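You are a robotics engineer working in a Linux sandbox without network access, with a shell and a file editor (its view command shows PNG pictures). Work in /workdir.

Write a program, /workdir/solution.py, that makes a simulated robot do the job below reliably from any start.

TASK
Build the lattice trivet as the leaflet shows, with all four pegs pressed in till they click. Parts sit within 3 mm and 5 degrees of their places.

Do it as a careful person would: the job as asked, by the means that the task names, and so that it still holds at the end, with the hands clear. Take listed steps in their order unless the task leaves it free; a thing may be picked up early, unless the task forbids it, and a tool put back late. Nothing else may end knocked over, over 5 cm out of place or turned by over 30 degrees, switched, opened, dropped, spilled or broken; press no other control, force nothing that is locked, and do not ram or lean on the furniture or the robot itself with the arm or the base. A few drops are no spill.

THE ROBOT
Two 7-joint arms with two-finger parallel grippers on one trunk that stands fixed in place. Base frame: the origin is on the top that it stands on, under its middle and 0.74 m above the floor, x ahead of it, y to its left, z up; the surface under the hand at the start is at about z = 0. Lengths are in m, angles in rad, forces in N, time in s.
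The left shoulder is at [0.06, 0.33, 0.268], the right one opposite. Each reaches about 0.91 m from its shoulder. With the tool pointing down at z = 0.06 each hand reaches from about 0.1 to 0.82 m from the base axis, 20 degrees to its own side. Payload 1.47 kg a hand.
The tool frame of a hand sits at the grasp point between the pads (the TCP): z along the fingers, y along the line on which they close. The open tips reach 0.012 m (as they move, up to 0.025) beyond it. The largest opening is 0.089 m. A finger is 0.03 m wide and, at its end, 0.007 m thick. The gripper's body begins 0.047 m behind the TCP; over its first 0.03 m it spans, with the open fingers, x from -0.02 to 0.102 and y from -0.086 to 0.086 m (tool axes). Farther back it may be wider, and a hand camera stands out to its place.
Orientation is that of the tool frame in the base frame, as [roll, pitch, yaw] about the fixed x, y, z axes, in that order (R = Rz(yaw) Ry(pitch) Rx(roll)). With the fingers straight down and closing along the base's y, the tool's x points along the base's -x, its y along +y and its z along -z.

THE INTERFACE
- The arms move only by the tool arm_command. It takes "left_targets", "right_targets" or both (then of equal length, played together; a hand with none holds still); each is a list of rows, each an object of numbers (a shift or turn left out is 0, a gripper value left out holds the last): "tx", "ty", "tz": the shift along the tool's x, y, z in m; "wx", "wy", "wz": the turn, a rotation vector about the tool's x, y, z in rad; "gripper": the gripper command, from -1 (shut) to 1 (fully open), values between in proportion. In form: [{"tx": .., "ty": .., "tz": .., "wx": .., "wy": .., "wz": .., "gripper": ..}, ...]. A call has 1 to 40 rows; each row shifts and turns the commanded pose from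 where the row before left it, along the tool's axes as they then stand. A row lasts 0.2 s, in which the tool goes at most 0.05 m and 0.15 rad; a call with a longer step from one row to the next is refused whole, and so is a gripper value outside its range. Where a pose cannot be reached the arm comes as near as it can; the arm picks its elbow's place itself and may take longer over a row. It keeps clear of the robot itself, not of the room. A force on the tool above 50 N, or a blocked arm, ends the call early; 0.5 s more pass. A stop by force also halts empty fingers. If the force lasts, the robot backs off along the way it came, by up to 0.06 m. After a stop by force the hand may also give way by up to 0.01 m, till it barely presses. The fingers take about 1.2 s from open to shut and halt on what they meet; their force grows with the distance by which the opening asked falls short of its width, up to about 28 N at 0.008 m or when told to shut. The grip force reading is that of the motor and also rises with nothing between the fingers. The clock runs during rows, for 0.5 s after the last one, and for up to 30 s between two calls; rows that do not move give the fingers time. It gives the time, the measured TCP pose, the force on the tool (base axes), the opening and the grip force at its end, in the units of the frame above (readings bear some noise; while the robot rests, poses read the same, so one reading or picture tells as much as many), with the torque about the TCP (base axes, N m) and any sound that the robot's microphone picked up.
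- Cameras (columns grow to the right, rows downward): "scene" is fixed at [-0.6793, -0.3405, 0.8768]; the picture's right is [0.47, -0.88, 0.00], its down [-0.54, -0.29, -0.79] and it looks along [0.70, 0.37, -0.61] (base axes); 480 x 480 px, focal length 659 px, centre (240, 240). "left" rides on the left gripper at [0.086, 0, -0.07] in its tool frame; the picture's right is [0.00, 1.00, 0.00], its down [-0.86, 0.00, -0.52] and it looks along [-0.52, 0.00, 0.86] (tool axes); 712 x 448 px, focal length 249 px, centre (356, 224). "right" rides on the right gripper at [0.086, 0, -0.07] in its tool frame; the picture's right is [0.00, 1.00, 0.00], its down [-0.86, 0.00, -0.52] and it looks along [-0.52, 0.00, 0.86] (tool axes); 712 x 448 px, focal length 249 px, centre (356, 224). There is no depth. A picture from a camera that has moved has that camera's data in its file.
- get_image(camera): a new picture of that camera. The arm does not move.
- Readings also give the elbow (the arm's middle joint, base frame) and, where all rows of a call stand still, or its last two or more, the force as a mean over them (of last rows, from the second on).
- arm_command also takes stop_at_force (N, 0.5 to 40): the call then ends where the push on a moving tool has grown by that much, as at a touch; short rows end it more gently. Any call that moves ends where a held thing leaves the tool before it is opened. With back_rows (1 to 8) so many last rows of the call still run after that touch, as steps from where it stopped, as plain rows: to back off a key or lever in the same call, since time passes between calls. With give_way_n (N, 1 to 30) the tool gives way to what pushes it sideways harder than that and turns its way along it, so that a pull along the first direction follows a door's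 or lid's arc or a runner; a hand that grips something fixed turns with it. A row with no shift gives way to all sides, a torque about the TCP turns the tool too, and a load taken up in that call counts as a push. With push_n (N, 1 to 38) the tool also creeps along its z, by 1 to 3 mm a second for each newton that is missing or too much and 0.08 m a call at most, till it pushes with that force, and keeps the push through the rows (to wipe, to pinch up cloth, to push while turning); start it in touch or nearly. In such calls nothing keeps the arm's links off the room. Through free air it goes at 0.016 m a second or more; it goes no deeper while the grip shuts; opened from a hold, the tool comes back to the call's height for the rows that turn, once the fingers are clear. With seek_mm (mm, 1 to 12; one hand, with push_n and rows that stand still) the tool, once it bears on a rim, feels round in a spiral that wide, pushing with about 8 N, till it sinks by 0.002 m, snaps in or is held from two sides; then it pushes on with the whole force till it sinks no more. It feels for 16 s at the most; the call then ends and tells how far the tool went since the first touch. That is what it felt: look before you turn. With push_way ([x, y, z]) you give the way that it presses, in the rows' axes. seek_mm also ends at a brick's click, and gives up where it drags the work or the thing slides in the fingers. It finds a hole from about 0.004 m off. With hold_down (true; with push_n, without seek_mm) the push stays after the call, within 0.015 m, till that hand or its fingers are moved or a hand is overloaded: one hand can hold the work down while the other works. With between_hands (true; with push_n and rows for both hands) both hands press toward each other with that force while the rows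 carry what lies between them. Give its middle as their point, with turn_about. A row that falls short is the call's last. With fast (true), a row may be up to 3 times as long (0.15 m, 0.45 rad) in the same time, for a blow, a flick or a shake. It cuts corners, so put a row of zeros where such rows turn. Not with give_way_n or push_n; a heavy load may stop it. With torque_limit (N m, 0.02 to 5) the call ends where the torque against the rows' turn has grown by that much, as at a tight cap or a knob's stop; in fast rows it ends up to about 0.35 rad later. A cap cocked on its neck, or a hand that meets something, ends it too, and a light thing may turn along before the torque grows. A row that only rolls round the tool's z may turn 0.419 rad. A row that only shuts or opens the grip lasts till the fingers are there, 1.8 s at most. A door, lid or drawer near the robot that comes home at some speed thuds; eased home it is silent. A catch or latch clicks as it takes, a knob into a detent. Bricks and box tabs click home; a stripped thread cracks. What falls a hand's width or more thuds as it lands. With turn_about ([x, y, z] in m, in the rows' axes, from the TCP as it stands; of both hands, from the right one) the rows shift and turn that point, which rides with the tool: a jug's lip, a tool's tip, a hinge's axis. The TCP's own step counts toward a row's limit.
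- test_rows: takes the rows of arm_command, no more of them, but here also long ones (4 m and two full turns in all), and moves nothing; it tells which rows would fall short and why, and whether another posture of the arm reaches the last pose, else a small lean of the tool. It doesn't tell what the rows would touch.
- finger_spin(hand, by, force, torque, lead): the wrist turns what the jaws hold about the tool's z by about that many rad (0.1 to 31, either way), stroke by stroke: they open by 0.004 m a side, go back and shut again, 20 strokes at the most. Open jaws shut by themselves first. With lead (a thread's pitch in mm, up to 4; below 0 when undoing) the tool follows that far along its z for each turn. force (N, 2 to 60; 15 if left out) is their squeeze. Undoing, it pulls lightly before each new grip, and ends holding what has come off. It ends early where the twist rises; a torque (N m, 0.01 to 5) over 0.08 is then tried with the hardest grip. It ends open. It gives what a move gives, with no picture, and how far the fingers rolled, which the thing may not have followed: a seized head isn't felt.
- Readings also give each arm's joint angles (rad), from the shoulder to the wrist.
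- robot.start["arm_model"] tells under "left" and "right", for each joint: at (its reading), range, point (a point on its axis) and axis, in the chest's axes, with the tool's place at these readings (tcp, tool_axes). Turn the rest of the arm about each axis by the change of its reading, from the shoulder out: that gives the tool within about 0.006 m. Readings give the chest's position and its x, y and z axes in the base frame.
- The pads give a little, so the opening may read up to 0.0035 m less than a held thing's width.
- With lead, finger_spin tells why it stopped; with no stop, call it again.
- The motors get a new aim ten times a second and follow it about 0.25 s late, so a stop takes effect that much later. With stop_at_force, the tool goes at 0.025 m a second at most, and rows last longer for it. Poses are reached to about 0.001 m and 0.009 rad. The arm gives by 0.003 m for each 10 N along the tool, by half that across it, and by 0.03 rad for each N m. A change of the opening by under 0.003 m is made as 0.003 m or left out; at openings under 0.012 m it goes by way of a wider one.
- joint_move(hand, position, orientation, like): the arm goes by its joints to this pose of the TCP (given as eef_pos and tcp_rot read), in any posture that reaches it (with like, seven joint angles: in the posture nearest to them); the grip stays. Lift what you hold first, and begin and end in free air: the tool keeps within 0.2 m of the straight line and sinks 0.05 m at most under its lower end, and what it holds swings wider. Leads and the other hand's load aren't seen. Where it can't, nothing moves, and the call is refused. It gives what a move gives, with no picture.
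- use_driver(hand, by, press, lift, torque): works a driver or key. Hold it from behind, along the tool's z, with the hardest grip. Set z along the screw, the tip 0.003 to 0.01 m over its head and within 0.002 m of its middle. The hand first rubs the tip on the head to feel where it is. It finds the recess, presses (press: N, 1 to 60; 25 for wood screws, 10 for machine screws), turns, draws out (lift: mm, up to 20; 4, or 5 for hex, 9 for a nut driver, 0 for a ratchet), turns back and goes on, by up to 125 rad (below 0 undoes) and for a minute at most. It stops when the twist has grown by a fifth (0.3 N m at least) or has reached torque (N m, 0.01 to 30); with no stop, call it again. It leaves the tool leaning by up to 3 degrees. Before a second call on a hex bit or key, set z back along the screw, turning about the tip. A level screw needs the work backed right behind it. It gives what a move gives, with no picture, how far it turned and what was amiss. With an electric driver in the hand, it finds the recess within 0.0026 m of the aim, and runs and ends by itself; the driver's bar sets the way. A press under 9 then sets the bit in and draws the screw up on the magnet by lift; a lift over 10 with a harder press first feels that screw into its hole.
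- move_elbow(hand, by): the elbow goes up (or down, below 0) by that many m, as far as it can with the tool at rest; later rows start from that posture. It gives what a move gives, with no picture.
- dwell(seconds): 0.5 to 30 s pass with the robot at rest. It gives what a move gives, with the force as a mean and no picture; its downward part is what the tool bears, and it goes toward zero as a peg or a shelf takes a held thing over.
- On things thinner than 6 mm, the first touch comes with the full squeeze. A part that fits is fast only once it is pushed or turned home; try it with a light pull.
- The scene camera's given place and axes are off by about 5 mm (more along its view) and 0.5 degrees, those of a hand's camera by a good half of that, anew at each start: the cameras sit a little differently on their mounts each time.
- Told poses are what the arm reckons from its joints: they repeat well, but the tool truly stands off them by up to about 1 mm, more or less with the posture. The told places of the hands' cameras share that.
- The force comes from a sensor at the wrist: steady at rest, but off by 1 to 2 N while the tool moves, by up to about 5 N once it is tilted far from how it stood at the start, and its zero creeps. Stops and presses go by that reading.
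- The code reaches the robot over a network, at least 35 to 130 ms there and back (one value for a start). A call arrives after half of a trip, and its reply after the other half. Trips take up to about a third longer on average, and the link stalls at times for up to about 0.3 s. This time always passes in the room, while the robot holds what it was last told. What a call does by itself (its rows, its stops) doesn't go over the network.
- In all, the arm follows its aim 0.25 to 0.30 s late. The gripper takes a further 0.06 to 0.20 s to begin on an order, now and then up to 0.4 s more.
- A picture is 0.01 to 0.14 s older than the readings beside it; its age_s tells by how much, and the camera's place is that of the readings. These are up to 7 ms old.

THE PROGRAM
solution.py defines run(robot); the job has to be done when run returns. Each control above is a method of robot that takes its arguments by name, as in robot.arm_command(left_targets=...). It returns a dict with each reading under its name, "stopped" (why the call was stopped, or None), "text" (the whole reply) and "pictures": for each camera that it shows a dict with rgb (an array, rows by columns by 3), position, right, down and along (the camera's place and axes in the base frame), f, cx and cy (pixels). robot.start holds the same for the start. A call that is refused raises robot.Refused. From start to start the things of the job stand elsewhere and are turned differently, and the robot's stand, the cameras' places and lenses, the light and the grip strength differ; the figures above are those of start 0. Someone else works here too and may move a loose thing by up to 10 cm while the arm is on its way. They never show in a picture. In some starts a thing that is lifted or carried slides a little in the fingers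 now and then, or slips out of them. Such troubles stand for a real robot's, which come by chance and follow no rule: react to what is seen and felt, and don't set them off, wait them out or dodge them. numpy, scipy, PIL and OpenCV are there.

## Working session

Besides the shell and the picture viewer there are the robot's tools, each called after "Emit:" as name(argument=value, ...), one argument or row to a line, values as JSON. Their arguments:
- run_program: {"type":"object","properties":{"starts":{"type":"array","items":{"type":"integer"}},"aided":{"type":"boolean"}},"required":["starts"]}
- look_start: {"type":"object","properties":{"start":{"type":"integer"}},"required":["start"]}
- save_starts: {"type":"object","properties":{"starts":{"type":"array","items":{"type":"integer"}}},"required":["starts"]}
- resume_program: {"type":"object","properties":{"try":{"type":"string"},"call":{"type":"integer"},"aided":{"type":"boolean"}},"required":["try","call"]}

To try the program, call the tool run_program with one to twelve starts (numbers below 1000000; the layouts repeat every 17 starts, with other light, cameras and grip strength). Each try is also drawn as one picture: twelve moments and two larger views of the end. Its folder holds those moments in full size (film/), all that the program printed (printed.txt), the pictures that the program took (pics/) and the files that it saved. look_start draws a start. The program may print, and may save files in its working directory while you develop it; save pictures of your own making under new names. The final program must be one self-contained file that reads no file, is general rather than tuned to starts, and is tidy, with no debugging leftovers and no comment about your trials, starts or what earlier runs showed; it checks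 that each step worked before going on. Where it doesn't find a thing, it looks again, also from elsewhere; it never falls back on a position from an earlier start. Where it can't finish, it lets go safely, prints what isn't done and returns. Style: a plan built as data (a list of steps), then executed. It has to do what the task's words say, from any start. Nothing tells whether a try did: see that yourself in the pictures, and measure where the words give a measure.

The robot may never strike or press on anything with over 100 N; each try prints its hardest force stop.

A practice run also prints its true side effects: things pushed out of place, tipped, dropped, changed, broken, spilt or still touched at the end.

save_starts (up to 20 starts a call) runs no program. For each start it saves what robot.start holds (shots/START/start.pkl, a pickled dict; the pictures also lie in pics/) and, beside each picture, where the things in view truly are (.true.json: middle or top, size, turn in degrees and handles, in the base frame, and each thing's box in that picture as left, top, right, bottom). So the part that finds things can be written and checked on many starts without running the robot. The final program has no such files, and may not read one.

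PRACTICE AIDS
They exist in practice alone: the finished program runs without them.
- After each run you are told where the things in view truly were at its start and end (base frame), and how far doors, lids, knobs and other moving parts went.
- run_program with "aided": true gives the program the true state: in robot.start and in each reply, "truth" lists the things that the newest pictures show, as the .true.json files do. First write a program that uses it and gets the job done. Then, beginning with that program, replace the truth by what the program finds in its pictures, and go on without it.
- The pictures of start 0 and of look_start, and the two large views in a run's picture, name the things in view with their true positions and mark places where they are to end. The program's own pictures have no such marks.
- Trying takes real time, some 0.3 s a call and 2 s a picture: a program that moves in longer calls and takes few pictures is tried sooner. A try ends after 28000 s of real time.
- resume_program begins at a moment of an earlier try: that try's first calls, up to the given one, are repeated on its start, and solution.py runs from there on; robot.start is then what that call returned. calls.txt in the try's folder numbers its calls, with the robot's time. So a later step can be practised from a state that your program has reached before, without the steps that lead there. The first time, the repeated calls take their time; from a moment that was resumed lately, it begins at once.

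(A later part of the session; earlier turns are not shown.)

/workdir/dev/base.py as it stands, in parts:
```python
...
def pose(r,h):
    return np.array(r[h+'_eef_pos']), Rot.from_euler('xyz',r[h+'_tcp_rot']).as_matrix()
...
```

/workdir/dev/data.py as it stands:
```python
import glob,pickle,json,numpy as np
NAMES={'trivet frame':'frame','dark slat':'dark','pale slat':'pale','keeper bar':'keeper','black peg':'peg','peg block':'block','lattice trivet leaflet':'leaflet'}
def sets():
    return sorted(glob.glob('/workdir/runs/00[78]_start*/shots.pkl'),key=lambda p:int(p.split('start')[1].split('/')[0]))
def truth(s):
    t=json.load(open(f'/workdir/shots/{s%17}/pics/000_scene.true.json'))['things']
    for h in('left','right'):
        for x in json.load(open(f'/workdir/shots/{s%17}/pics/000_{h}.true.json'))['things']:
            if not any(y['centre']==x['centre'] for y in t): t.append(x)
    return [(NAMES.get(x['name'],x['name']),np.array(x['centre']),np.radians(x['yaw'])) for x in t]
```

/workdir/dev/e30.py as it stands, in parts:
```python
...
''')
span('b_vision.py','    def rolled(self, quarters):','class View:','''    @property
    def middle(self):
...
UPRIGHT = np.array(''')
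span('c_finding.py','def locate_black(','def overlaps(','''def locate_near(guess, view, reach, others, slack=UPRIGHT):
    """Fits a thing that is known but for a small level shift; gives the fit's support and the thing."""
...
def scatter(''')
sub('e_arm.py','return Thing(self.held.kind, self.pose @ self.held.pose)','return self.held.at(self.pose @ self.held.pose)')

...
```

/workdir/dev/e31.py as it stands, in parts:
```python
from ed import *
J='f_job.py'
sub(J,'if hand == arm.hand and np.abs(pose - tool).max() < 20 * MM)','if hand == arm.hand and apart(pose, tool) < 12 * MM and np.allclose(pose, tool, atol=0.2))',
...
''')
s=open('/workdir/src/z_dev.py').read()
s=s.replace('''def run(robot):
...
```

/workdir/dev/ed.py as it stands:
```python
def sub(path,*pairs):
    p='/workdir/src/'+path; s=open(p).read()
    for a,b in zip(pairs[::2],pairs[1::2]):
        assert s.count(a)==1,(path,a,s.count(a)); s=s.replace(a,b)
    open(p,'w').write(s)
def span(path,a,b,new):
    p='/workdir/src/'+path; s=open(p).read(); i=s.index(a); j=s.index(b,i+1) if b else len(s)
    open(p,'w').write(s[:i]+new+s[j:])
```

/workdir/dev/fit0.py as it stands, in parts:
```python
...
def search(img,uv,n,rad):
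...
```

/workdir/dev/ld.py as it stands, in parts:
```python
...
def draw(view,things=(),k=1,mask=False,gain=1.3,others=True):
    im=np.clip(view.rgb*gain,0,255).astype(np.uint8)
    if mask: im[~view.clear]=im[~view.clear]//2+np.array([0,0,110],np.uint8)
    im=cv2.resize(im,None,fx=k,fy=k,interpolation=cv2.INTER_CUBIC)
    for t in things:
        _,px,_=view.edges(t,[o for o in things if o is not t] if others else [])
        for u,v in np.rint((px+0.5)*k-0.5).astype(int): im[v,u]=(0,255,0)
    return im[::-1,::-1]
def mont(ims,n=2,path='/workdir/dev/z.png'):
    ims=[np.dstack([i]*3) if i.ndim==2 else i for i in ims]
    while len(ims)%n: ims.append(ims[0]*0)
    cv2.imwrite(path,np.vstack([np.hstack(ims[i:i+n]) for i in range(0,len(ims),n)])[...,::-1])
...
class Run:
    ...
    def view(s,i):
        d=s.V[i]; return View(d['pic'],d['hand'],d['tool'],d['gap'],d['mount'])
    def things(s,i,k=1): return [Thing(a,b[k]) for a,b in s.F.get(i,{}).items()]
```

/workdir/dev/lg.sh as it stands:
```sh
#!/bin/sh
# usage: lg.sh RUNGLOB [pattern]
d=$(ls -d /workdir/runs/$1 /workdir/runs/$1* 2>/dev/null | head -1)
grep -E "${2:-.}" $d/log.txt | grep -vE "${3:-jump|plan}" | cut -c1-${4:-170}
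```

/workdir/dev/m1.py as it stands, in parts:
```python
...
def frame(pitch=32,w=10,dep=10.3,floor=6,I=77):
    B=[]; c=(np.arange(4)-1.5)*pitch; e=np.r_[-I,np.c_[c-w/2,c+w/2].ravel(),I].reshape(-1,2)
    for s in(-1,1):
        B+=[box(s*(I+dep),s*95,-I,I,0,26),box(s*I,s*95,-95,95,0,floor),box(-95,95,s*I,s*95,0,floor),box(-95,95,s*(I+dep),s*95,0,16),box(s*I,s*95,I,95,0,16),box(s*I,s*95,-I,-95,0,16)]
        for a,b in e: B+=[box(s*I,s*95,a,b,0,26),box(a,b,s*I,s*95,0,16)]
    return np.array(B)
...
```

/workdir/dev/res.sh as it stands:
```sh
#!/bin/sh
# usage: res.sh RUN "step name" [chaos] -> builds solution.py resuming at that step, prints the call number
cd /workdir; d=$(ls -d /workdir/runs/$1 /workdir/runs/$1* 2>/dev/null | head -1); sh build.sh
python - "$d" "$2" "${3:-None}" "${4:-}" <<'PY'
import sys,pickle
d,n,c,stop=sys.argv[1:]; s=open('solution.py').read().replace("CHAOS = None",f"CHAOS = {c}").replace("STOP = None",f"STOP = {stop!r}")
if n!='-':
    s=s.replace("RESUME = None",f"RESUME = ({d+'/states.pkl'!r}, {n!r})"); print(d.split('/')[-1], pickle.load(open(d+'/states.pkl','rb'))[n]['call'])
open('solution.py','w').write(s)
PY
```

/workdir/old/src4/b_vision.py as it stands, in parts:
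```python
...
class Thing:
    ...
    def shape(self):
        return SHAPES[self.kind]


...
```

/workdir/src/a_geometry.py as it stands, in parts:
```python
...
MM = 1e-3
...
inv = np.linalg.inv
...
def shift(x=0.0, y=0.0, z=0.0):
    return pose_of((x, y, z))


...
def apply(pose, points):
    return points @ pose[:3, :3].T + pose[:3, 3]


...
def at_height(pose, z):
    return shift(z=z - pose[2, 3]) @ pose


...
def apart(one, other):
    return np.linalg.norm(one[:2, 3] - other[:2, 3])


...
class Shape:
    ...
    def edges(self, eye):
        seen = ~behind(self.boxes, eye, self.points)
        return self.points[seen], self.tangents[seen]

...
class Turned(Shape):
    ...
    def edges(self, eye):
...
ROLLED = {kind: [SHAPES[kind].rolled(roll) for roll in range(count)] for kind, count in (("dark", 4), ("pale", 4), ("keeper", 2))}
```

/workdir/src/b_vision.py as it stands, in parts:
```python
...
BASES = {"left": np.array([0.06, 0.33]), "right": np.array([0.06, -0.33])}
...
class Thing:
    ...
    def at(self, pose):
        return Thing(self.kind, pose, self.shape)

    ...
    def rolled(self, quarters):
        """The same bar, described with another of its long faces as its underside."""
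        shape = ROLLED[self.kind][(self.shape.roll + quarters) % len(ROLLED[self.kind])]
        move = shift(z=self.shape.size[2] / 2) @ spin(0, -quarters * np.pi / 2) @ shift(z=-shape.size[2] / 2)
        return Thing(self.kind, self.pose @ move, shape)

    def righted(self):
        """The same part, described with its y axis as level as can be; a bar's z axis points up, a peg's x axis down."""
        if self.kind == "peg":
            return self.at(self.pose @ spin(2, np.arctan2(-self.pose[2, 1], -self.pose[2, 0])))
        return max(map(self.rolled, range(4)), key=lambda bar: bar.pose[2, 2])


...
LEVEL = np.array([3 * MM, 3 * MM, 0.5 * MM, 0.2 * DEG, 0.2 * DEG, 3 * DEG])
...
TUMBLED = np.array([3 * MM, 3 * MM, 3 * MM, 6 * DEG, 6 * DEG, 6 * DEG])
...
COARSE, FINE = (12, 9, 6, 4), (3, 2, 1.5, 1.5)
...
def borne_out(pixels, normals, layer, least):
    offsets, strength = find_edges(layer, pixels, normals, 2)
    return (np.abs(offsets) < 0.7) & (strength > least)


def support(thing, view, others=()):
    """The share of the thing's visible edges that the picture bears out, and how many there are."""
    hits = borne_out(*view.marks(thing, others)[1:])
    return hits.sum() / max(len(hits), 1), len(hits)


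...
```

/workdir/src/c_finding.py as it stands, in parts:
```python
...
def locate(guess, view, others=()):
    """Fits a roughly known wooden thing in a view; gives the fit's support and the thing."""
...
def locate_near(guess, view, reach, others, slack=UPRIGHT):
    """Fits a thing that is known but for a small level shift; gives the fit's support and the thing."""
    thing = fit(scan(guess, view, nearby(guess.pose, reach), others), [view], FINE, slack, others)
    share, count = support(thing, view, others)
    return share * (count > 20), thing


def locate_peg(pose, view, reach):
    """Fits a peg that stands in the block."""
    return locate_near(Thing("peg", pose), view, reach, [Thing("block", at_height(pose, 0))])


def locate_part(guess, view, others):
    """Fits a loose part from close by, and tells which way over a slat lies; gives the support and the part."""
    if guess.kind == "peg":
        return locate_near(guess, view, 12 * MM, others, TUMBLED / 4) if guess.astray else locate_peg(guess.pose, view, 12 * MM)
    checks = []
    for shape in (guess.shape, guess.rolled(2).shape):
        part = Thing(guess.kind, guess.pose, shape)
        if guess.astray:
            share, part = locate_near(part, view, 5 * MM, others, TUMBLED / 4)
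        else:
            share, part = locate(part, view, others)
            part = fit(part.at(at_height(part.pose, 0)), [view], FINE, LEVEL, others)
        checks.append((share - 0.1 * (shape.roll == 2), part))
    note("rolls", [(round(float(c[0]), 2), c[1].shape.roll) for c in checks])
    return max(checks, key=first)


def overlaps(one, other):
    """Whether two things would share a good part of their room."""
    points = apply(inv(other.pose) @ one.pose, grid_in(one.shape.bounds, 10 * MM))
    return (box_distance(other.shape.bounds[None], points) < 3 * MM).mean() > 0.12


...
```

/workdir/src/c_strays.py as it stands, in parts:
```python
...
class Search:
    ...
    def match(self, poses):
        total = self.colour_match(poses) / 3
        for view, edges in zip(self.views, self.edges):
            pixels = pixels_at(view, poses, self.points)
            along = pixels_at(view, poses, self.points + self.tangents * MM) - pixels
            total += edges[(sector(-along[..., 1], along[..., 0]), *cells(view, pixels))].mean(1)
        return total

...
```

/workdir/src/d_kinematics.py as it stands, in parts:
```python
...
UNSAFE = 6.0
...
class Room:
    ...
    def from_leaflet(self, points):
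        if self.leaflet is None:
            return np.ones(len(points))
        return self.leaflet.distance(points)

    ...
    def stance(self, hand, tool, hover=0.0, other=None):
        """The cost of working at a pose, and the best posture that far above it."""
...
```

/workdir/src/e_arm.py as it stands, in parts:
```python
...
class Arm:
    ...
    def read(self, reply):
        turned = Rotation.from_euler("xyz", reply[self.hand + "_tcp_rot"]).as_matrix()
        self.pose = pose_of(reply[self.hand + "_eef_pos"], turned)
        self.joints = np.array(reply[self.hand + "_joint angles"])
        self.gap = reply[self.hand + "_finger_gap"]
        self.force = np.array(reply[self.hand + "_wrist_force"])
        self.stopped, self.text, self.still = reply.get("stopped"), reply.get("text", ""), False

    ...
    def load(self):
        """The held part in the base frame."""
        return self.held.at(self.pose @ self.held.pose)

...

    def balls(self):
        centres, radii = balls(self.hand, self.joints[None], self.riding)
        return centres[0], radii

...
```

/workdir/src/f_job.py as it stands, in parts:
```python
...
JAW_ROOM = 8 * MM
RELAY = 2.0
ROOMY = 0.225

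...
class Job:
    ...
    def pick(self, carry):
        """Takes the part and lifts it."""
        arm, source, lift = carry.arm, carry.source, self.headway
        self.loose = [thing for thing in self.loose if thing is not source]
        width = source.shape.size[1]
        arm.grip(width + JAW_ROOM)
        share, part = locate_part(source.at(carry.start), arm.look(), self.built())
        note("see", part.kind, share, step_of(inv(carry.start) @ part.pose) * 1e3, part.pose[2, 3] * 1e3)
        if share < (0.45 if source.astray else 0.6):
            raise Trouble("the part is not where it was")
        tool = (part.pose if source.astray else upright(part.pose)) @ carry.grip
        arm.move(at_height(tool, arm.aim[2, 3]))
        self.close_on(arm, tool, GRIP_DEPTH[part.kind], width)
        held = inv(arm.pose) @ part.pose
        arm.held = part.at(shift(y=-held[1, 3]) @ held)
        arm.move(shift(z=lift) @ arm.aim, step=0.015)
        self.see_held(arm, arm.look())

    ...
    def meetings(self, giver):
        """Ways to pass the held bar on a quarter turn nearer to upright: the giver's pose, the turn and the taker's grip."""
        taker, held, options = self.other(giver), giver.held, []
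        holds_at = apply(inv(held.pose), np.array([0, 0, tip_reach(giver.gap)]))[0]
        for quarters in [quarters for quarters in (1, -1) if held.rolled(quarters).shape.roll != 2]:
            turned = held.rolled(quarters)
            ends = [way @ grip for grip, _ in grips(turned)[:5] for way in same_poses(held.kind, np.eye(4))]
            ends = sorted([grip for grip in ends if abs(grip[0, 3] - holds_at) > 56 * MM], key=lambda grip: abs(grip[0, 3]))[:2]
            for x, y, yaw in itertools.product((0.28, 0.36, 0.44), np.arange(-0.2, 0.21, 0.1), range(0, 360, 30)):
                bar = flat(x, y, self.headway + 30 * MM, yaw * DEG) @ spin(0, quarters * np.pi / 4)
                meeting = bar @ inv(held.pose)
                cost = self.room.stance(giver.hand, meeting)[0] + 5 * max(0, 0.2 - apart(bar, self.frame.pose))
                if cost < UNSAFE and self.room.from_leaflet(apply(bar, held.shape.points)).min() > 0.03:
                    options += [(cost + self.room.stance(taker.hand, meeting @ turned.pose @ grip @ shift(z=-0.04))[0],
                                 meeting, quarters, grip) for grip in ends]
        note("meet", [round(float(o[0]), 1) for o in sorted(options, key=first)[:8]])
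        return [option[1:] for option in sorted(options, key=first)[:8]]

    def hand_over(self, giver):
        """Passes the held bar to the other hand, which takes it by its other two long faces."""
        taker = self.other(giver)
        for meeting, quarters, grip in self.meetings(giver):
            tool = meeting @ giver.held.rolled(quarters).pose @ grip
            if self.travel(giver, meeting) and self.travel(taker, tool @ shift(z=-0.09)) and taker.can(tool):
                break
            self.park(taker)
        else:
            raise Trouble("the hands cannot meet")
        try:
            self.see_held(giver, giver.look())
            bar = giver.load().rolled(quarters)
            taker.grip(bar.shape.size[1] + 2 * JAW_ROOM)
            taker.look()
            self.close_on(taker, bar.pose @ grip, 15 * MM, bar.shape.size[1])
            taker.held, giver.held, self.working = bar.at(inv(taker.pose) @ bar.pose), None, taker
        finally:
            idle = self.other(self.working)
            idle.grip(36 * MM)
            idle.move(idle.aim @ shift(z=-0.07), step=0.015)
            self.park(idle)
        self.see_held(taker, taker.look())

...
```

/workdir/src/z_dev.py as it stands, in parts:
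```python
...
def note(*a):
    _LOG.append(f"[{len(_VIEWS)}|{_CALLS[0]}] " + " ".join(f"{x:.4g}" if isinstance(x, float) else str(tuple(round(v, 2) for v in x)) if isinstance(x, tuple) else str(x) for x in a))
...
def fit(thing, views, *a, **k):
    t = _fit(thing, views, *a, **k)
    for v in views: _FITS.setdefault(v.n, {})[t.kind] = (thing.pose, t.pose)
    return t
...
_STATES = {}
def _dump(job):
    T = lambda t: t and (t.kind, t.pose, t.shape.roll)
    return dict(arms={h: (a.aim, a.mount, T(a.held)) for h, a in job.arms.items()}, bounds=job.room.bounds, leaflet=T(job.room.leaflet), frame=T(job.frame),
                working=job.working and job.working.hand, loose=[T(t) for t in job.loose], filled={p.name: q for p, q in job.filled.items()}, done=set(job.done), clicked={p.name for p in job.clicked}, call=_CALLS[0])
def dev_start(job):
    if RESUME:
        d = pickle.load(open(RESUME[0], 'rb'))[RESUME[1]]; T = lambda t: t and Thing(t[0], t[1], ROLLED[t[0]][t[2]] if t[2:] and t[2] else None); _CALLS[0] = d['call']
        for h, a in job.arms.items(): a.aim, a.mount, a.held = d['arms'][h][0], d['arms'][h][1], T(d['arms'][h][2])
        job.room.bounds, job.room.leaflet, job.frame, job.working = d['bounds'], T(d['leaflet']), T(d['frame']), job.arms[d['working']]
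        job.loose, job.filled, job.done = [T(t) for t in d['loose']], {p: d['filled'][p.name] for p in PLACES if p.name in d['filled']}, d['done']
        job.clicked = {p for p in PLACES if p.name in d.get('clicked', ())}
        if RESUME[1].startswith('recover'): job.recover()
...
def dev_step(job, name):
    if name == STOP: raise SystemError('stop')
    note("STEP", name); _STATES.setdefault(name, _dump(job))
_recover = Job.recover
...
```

```bash
cd /workdir && sh dev/lg.sh 030 '.' 'frame|borne|in place|press|entered|refind' 200 | sed -n '1,/recover1/p' | awk '/stray/{n++; if(n%10>2||n%10==0)next}1' | awk '/jump/{if(!m)next} /meet/{m=1}1' | cut -c1-230 | head -48
```

```text
[0|107] STEP clear up
[0|107] STEP lay dark slat 2
[0|107] plan [(3.9, 'l', 0, 0, False), (4.3, 'l', 0, 0, False), (4.5, 'l', 0, 0, False), (4.7, 'l', 0, 0, False)]
[1|117] rolls [(0.91, 0), (0.84, 2)]
[1|117] see dark 0.9149 [ 1.    0.11  1.2   0.34 -1.2  -3.12] -0.4342
[1|122] grip 8.8 [ 0.06  0.04 -0.17  3.59 -2.   -2.3 ]
[2|125] held (0.9, 162) [ 0.2  -0.38  0.    0.43 -0.69 -1.64] 8.8 T[-1.  1.  1.] tilt 0
[2|127] CHAOS dark 0.3 35 [369.11 277.33  58.97]
[2|129] TROUBLE chaos
[2|129] STEP recover0
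[14|170]    stray [0.9  0.92 0.95] -0.6658 3 [375.04 289.47   4.17] 1.426 -24.17
[14|170]    stray [0.9  0.92 0.95] -0.6629 3 [375.04 289.47   4.19] 1.462 -24.17
[14|170] hunt dark 0.9289 3 [375.04 289.47   4.17] 1.462 T[-0.  0.  1.] tilt 90
[17|179]    stray [0.87 0.93 0.96] -0.1656 3 [374.93 289.78   4.61] 0.8104 -24.13
[17|179]    stray [0.86 0.94 0.94] -0.153 3 [374.93 289.78   4.61] 0.7388 -24.13
[17|179] hunt dark 0.9399 1 [374.93 289.77   4.61] 1.012 T[ 0. -0.  0.] tilt 90
[17|179] found True {} ['dark']
[17|179] STEP clear up
[17|179] plan [(0.2, 'r', 0, 0, True), (0.2, 'r', 0, 0, True), (0.6, 'l', 0, 0, True), (0.8, 'l', 0, 0, True)]
[18|185] rolls [(0.93, 1), (0.76, 3)]
[18|185] see dark 0.9278 [-0.02 -0.18 -0.22 -1.76  0.2  -1.63] -0.1103
[18|190] grip 20 [-0.09  0.12 -0.29 -1.73  1.5  -2.88]
[19|193] held (0.91, 278) [-0.04 -0.3   0.25 -1.59  0.32  0.54] 20 T[-0.  0. -0.] tilt 90
[19|193] meet [0.3, 0.3, 0.3, 0.3, 0.3, 0.3, 0.4, 0.4]
[19|194] jump right [0.45 0.22 0.13] [ 1.01  0.83 -0.08  1.1   0.05  1.23  1.36] 0.005535
[19|195] jump right [0.26 0.02 0.15] [ 1.24  0.46 -0.03  1.7  -0.24  1.72 -1.88] 0.02454
[19|196] jump right [0.36 0.02 0.09] [ 1.16  0.69 -0.14  1.54 -0.29  1.61 -2.03] 0.05062
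[19|196] no way left 14.23 [ 0.3  -0.08  0.16]
[19|197] jump left [0.25 0.52 0.36] [-0.75 -0.7  -0.02  2.26 -0.01  1.58 -1.2 ] 0.005062
[19|198] jump right [ 0.29 -0.08  0.09] [ 0.96  0.4  -0.06  1.98 -0.09  1.54 -1.69] 0.03328
[19|198] no way left 0.9926 [ 0.29 -0.2   0.16]
[19|199] jump left [0.25 0.52 0.36] [-0.75 -0.7  -0.02  2.26 -0.01  1.58 -1.2 ] 0.005062
[19|200] jump right [0.28 0.02 0.09] [ 1.3   0.57 -0.15  1.72 -0.22  1.58 -1.92] 0.04655
[19|200] no way left 13.25 [ 0.22 -0.08  0.16]
[19|201] jump left [0.25 0.52 0.36] [-0.75 -0.7  -0.02  2.26 -0.01  1.58 -1.2 ] 0.005062
[19|202] jump right [0.28 0.02 0.14] [ 1.25  0.5  -0.09  1.67 -0.25  1.7  -1.92] 0.002036
[19|203] jump right [ 0.3  -0.09  0.14] [ 0.67  0.31  0.03  1.95  0.12  1.65 -1.43] 0.02242
[19|204] jump right [ 0.3  -0.09  0.09] [ 0.63  0.4   0.08  1.99  0.1   1.53 -1.43] 0.01513
[19|205] jump left [0.18 0.45 0.42] [-0.75 -0.94 -0.01  2.18 -0.01  1.9  -1.2 ] 0.02483
[19|206] jump left [0.34 0.31 0.41] [ 0.08 -0.55  0.26  2.07 -0.32  1.78 -1.96] 0.02288
[19|207] jump left [ 0.25 -0.02  0.36] [ 0.91 -0.16  0.54  1.95 -0.64  1.65 -2.71] 0.0184
[19|208] refused it found no way there; nothing moved
[19|209] jump left [0.25 0.04 0.37] [ 0.9  -0.4   0.47  2.13 -0.57  1.61 -2.82] 0.004074
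[19|210] jump left [0.36 0.31 0.36] [ 0.07 -0.55  0.23  2.19 -0.29  1.59 -2.01] 0.01529
[19|211] jump left [0.25 0.52 0.36] [-0.75 -0.7  -0.02  2.26 -0.01  1.58 -1.2 ] 0.001553
[19|212] jump right [0.29 0.02 0.09] [ 1.03  0.64 -0.03  1.58 -0.02  1.7  -1.62] 0.04245
[19|212] no way left 1.2 [ 0.19 -0.04  0.16]
[19|213] jump left [0.25 0.52 0.36] [-0.75 -0.7  -0.02  2.26 -0.01  1.58 -1.2 ] 0.001933
```

```bash
cd /workdir/dev && cat > x4.py <<'E'
from top import *
import re
res={'dark':[],'pale':[]}
for run in ('029_start11','029_start13','029_start3','029_start7','029_start12','028_start9'):
    R=Run(run)
    for l in open(f'/workdir/runs/{run}/log.txt'):
        m=re.match(r'\[(\d+)\|\d+\] see (dark|pale)',l)
        if m:
            i=int(m[1])-1; k=m[2]; v=R.view(i); pose=R.F[i][k][1]; out=[]
            for sh in (ROLLED[k][0],ROLLED[k][2]):
                t=fit(Thing(k,pose,sh),[v],FINE,LEVEL); out+=list(support(t,v))
            res[k].append(out)
for k,a in res.items():
    a=np.array(a); print(k,len(a),a.mean(0))
    for w in (2,3,4):
        d=(a[:,1]*(w*a[:,0]-w+1)-a[:,3]*(w*a[:,2]-w+1))/a[:,1]; print(w,np.percentile(d,(0,10,50,100)))
E
python x4.py
```

```text
dark 30 [  0.92 294.73   0.92 370.33]
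2 [-0.45 -0.4  -0.25 -0.  ]
3 [-0.51 -0.44 -0.23  0.04]
4 [-0.58 -0.47 -0.22  0.15]
pale 21 [  0.98 212.1    0.76 268.38]
2 [0.12 0.24 0.29 0.41]
3 [0.33 0.49 0.58 0.74]
4 [0.47 0.74 0.87 1.07]
```

```bash
cd /workdir/dev && cat > x4.py <<'E'
from top import *
import re
def own(one,other,view):
    _, pixels, normals = view.edges(one, ())
    _, rival, _ = view.edges(other, ())
    o = np.linalg.norm(pixels[:, None] - rival, axis=2).min(1, initial=9) > 2.5
    return (2 * borne_out(pixels[o], normals[o], view.image, 4) - 1).sum(), o.sum()
res={'dark':[],'pale':[]}
for run in ('029_start11','029_start13','029_start3','029_start7','029_start12','028_start9','029_start5','029_start14','028_start4','028_start10'):
    R=Run(run)
    for l in open(f'/workdir/runs/{run}/log.txt'):
        m=re.match(r'\[(\d+)\|\d+\] see (dark|pale)',l)
        if m:
            i=int(m[1])-1; k=m[2]; v=R.view(i); pose=R.F[i][k][1]
            a,b=[Thing(k,pose,sh) for sh in (ROLLED[k][0],ROLLED[k][2])]
            res[k].append([*own(a,b,v),*own(b,a,v)])
for k,a in res.items():
    a=np.array(a); print(k,len(a),a.mean(0), np.percentile(a[:,0]-a[:,2],(0,10,50,100)), np.percentile(a[:,0 if k=='dark' else 2]/a[:,1 if k=='dark' else 3],(0,10,50,90,100)))
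E
python x4.py
```

```text
dark 48 [ 7.98 16.35  0.04  0.04] [-6.  -0.6  8.  16. ] [-0.38 -0.03  0.5   1.    1.  ]
pale 38 [  4.13   6.55 -28.03  31.45] [13.  26.  33.5 43. ] [-1.   -1.   -0.94 -0.74 -0.23]
```

```bash
cd /workdir/dev && cat > e32.py <<'E'
from ed import *
J='f_job.py'
span('c_finding.py','def locate_part(','def overlaps(','''def locate_part(guess, view, others):
    """Fits a loose part from close by; gives the fit's support and the part."""
    if guess.astray:
        return locate_near(guess, view, 10 * MM, others, TUMBLED / 4)
    if guess.kind == "peg":
        return locate_peg(guess.pose, view, 12 * MM)
    share, part = locate(guess, view, others)
    return share, fit(part.at(at_height(part.pose, 0)), [view], FINE, LEVEL, others)


''')
sub('b_vision.py','''    def righted(self):''','''    def alike(self, pose):
        """The same part as it lies, described by a pose that may be turned end for end."""
        mirrored = self.shape.roll % 2 and pose[:3, 0] @ self.pose[:3, 0] < 0
        return (self.rolled(2) if mirrored else self).at(pose)

    def righted(self):''')
sub(J,'locate_part(source.at(carry.start)','locate_part(source.alike(carry.start)')
span(J,'                meeting = bar @ inv(held.pose)\n','        note("meet"','''                meeting = bar @ inv(held.pose)
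                crossed = (meeting @ turned.pose)[1, 2] * BASES[taker.hand][1] < 0.1
                if crossed or self.room.from_leaflet(apply(bar, held.shape.points)).min() < 0.03:
                    continue
                cost, posture = self.room.stance(giver.hand, meeting)
                for grip in ends if cost < UNSAFE else ():
                    start = meeting @ turned.pose @ grip @ shift(z=-STAND_OFF)
                    effort = cost + self.room.stance(taker.hand, start, other=giver.balls(posture))[0]
                    options.append((effort + 5 * max(0, 0.2 - apart(bar, self.frame.pose)), meeting, quarters, grip))
''')
sub(J,'tool @ shift(z=-0.09)','tool @ shift(z=-STAND_OFF)','RELAY = 2.0\n','STAND_OFF = 0.09\nRELAY = 2.0\n','np.arange(-0.2, 0.21, 0.1), range(0, 360, 30)','np.arange(-0.2, 0.21, 0.05), range(0, 360, 20)')
sub('e_arm.py','''    def balls(self):
        centres, radii = balls(self.hand, self.joints[None], self.riding)''','''    def balls(self, joints=None):
        centres, radii = balls(self.hand, (self.joints if joints is None else joints)[None], self.riding)''')
E
python e32.py; cd ..; python - <<'E'
import pickle
print({k:v['call'] for k,v in pickle.load(open('/workdir/runs/030_start11/states.pkl','rb')).items()})
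E
python - <<'E'
s=open('/workdir/src/z_dev.py').read()
s=s.replace('''note("STEP", name); _STATES.setdefault(name, _dump(job))''','''name += str(sum(k.startswith('clear up') for k in _STATES)) * (name == 'clear up')
    note("STEP", name); _STATES.setdefault(name, _dump(job))''')
open('/workdir/src/z_dev.py','w').write(s)
E
sh dev/res.sh 030 recover0 None "lay dark slat 3"
```

```text
{'clear up': 107, 'lay dark slat 2': 107, 'recover0': 129, 'recover1': 221, 'recover2': 303, 'recover3': 393, 'recover4': 478}
030_start11 129
```

Emit:
resume_program(
  try="030_start11",
  call=129,
  aided=true,
)

```text
start 11: the program ran to its end; ended at 573 s after 249 calls; force stops 0; side effects: none; picture: runs/031_start11/film.png
truly, at the start (base frame, m): trivet frame middle [0.301, 0.151, 0.013], turned -136.0 degrees; dark slat middle [0.413, 0.247, 0.01], turned -49.0 degrees; pale slat middle [0.204, 0.056, 0.01], turned -35.0 degrees; dark slat middle [0.393, 0.338, 0.01], turned -49.0 degrees; pale slat middle [0.217, -0.038, 0.01], turned -40.0 degrees; dark slat middle [0.553, 0.213, 0.01], turned -18.0 degrees; pale slat middle [0.177, -0.074, 0.01], turned -42.0 degrees; dark slat middle [0.532, 0.323, 0.01], turned -45.0 degrees; pale slat middle [0.131, -0.07, 0.01], turned -44.0 degrees; keeper bar middle [0.598, 0.356, 0.005], turned -25.0 degrees; keeper bar middle [0.163, -0.166, 0.005], turned -43.0 degrees; black peg middle [0.455, 0.081, 0.019], turned -136.0 degrees; black peg middle [0.42, 0.046, 0.019], turned -136.0 degrees; black peg middle [0.384, 0.011, 0.019], turned -136.0 degrees; black peg middle [0.348, -0.023, 0.019], turned -136.0 degrees; lattice trivet leaflet middle [0.574, -0.06, 0.133], turned -138.0 degrees
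truly, at the end (base frame, m): trivet frame middle [0.303, 0.153, 0.013], turned -136.0 degrees; dark slat middle [0.336, 0.119, 0.016], turned -136.0 degrees; pale slat middle [0.204, 0.056, 0.01], turned -35.0 degrees; dark slat middle [0.314, 0.142, 0.016], turned 44.0 degrees; pale slat middle [0.217, -0.038, 0.01], turned -40.0 degrees; dark slat middle [0.553, 0.213, 0.01], turned -18.0 degrees; pale slat middle [0.177, -0.074, 0.01], turned -42.0 degrees; dark slat middle [0.532, 0.323, 0.01], turned -45.0 degrees; pale slat middle [0.131, -0.07, 0.01], turned -44.0 degrees; keeper bar middle [0.598, 0.356, 0.005], turned -25.0 degrees; keeper bar middle [0.163, -0.166, 0.005], turned -43.0 degrees; black peg middle [0.455, 0.081, 0.019], turned -136.0 degrees; black peg middle [0.42, 0.046, 0.019], turned -136.0 degrees; black peg middle [0.384, 0.011, 0.019], turned -136.0 degrees; black peg middle [0.348, -0.023, 0.019], turned -136.0 degrees; peg block middle [0.402, 0.029, 0.009], turned -136.0 degrees
lay dark slat 2: the part is not where it was

    try: _run(_Spy(robot))
         ~~~~^^^^^^^^^^^^^
  File "solution.py", line 2017, in run
    dev_step(job, name)
    ~~~~~~~~^^^^^^^^^^^
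  File "solution.py", line 2087, in dev_step
    if name == STOP: raise SystemError('stop')
                     ^^^^^^^^^^^^^^^^^^^^^^^^^
SystemError: stop

real 461 views 50
```

```bash
cd /workdir && sh dev/lg.sh 031 '.' 'frame|borne|in place|press|entered|refind|stray' 200 | sed -n '1,/recover1/p' | awk '/jump/{if(!m)next} /meet/{m=1}1' | cut -c1-230 | sed -n '8,50p'
```

```text
[23|215] found True {} []
[23|215] STEP clear up0
[23|215] STEP make room for the slats
[23|215] room [0.01] [] 0
[23|215] STEP lay dark slat 2
[23|215] plan [(2.5, 'l', 0, 0, False), (2.7, 'l', 0, 0, False), (3.0, 'r', 0, 0, False), (3.0, 'r', 0, 0, False)]
[24|223] see dark 0.5788 [ 0.76 -0.29 -0.01  0.7   2.68 -3.38] 0.008095
[24|223] TROUBLE the part is not where it was
[24|223] STEP recover1
```

```bash
cd /workdir && sh dev/lg.sh 031 '.' 'frame|borne|in place|press|entered|refind|stray|jump' 200 | cut -c1-200 | sed -n '1,15p;23,40p'; cd dev; cat > m.py <<'E'
from ld import *
R=Run(sys.argv[1]); ims=[]
for i in map(int,sys.argv[2].split(',')):
    v=R.view(i); im=draw(v,R.things(i) if len(sys.argv)>3 else [])
    ims.append(cv2.resize(im,None,fx=.7,fy=.7,interpolation=cv2.INTER_AREA))
mont(ims,2)
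E
python m.py 031 19,20,21,23 x
```

```text
[0|129] STEP recover0
[2|138] held (0.11, 263) [ 0.67 -0.5   0.05 -0.36  2.34 -6.53] 21.3 T[ 93.  22. -50.] tilt 90
[2|141] put away [ 0.57  0.04 -2.38  1.15  1.37 -0.28] [0.  0.1 0.1]
[11|175] found True {'dark': 1} []
[14|184] found True {'dark': 1} []
[17|194] found True {'dark': 1} []
[20|205] found True {'dark': 1} []
[23|215] found True {} []
[23|215] STEP clear up0
[23|215] STEP make room for the slats
[23|215] room [0.01] [] 0
[23|215] STEP lay dark slat 2
[23|215] plan [(2.5, 'l', 0, 0, False), (2.7, 'l', 0, 0, False), (3.0, 'r', 0, 0, False), (3.0, 'r', 0, 0, False)]
[24|223] see dark 0.5788 [ 0.76 -0.29 -0.01  0.7   2.68 -3.38] 0.008095
[24|223] TROUBLE the part is not where it was
[40|292] grip 20 [ 0.18 -0.12  0.29  3.97 -1.59 -3.19]
[41|295] held (0.91, 277) [ 0.02 -0.25  0.01 -2.08 -0.97 -0.08] 20 T[-0. -0. -1.] tilt 90
[41|295] meet [1.1, 1.2, 1.2, 1.2, 1.2, 1.2, 1.4, 1.4]
[42|303] held (0.89, 274) [ 0.02 -0.06  0.07 -0.46 -1.5  -0.74] 20 T[-0.  0. -1.] tilt 45
[43|310] grip 9.1 [ 0.09  0.16  0.17 -1.96  1.19 -1.95]
[44|316] held (0.72, 120) [-0.16 -0.26 -0.31  0.68 -0.69 -2.35] 8.8 T[-1.  1.  0.] tilt 45
[45|324] held (0.82, 120) [ 0.22 -0.01 -0.21  0.42 -1.41 -0.2 ] 8.8 T[-2.  1.  1.] tilt 0
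[45|327] put away [-0.21  0.04 -0.53  2.74 -3.27 -2.51] [-0.1  0.5  1.2]
[45|329] STEP make room for the slats
[45|329] room [0.01] [] 0
[45|329] STEP lay dark slat 2
[45|329] plan [(3.4, 'r', 0, 0, False), (3.4, 'r', 0, 0, False), (4.0, 'l', 0, 0, False), (4.2, 'l', -32, 0, False)]
[46|340] see dark 0.9174 [-2.25  1.17 -0.22  0.48 -0.42 -1.98] -0.2173
[46|345] grip 8.8 [ 0.34 -0.37 -1.06 -0.59  2.   -1.98]
[47|348] held (0.88, 137) [-0.02 -0.35 -0.24  1.69 -2.6  -1.42] 8.8 T[-0.  0.  0.] tilt 1
[48|355] held (0.85, 137) [ 0.01  0.08  0.06  1.39 -0.62  0.39] 8.8 T[-0.  0.  1.] tilt 1
[49|358] held (0.85, 136) [ 0.   -0.01 -0.03  1.33 -0.52 -0.79] 8.8 T[-1.  0.  1.] tilt 1
[50|376] Traceback (most recent call last):
```

View /workdir/dev/z.png

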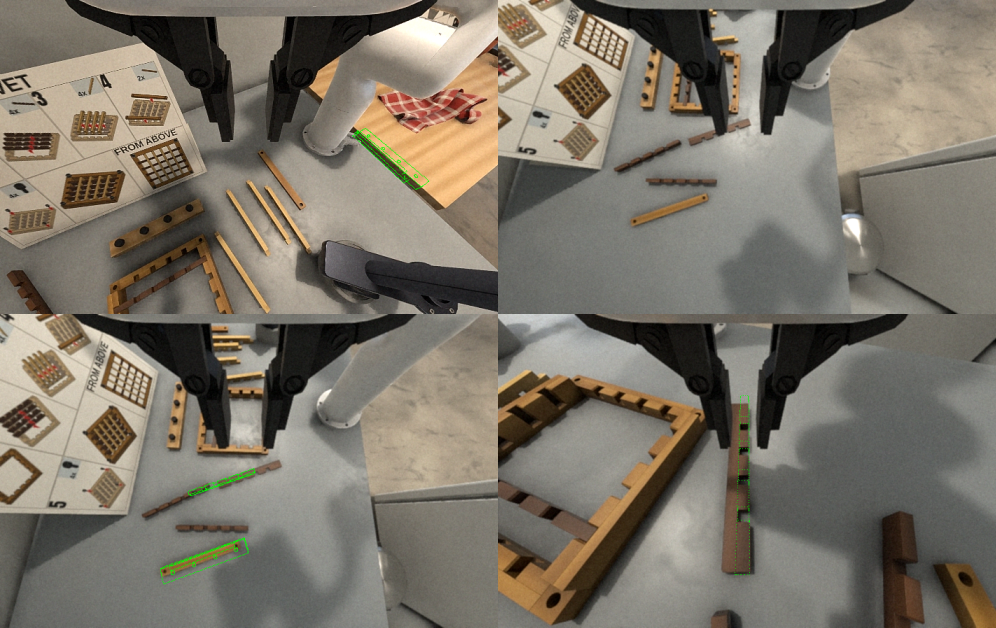

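```bash
cd /workdir && sed -i "s/_CALLS\[0\] = d\['call'\]/_CALLS[0] += d['call']/" src/z_dev.py && sh dev/res.sh 031 - 'dict(dark=.15,pale=.15,keeper=.25,peg=.35)' && grep -n "^CHAOS\|^STOP\|^RESUME" solution.py; cat > dev/ok.py <<'E'
import sys,glob,re
for d in sorted(glob.glob(f'/workdir/runs/{sys.argv[1]}*')):
    try: L=open(d+'/log.txt').read().split('\n')
    except OSError: print(d,'no log'); continue
    print('==',d.split('/')[-1])
    for l in L:
        if re.search(sys.argv[2] if len(sys.argv)>2 else r'CHAOS|TROUBLE (?!chaos)|hunt|Error|sought',l): print(' ',re.sub(r' +',' ',l)[:150])
E
```

```text
2071:RESUME = None
2085:STOP = ''
2094:CHAOS = dict(dark=.15,pale=.15,keeper=.25,peg=.35)
```

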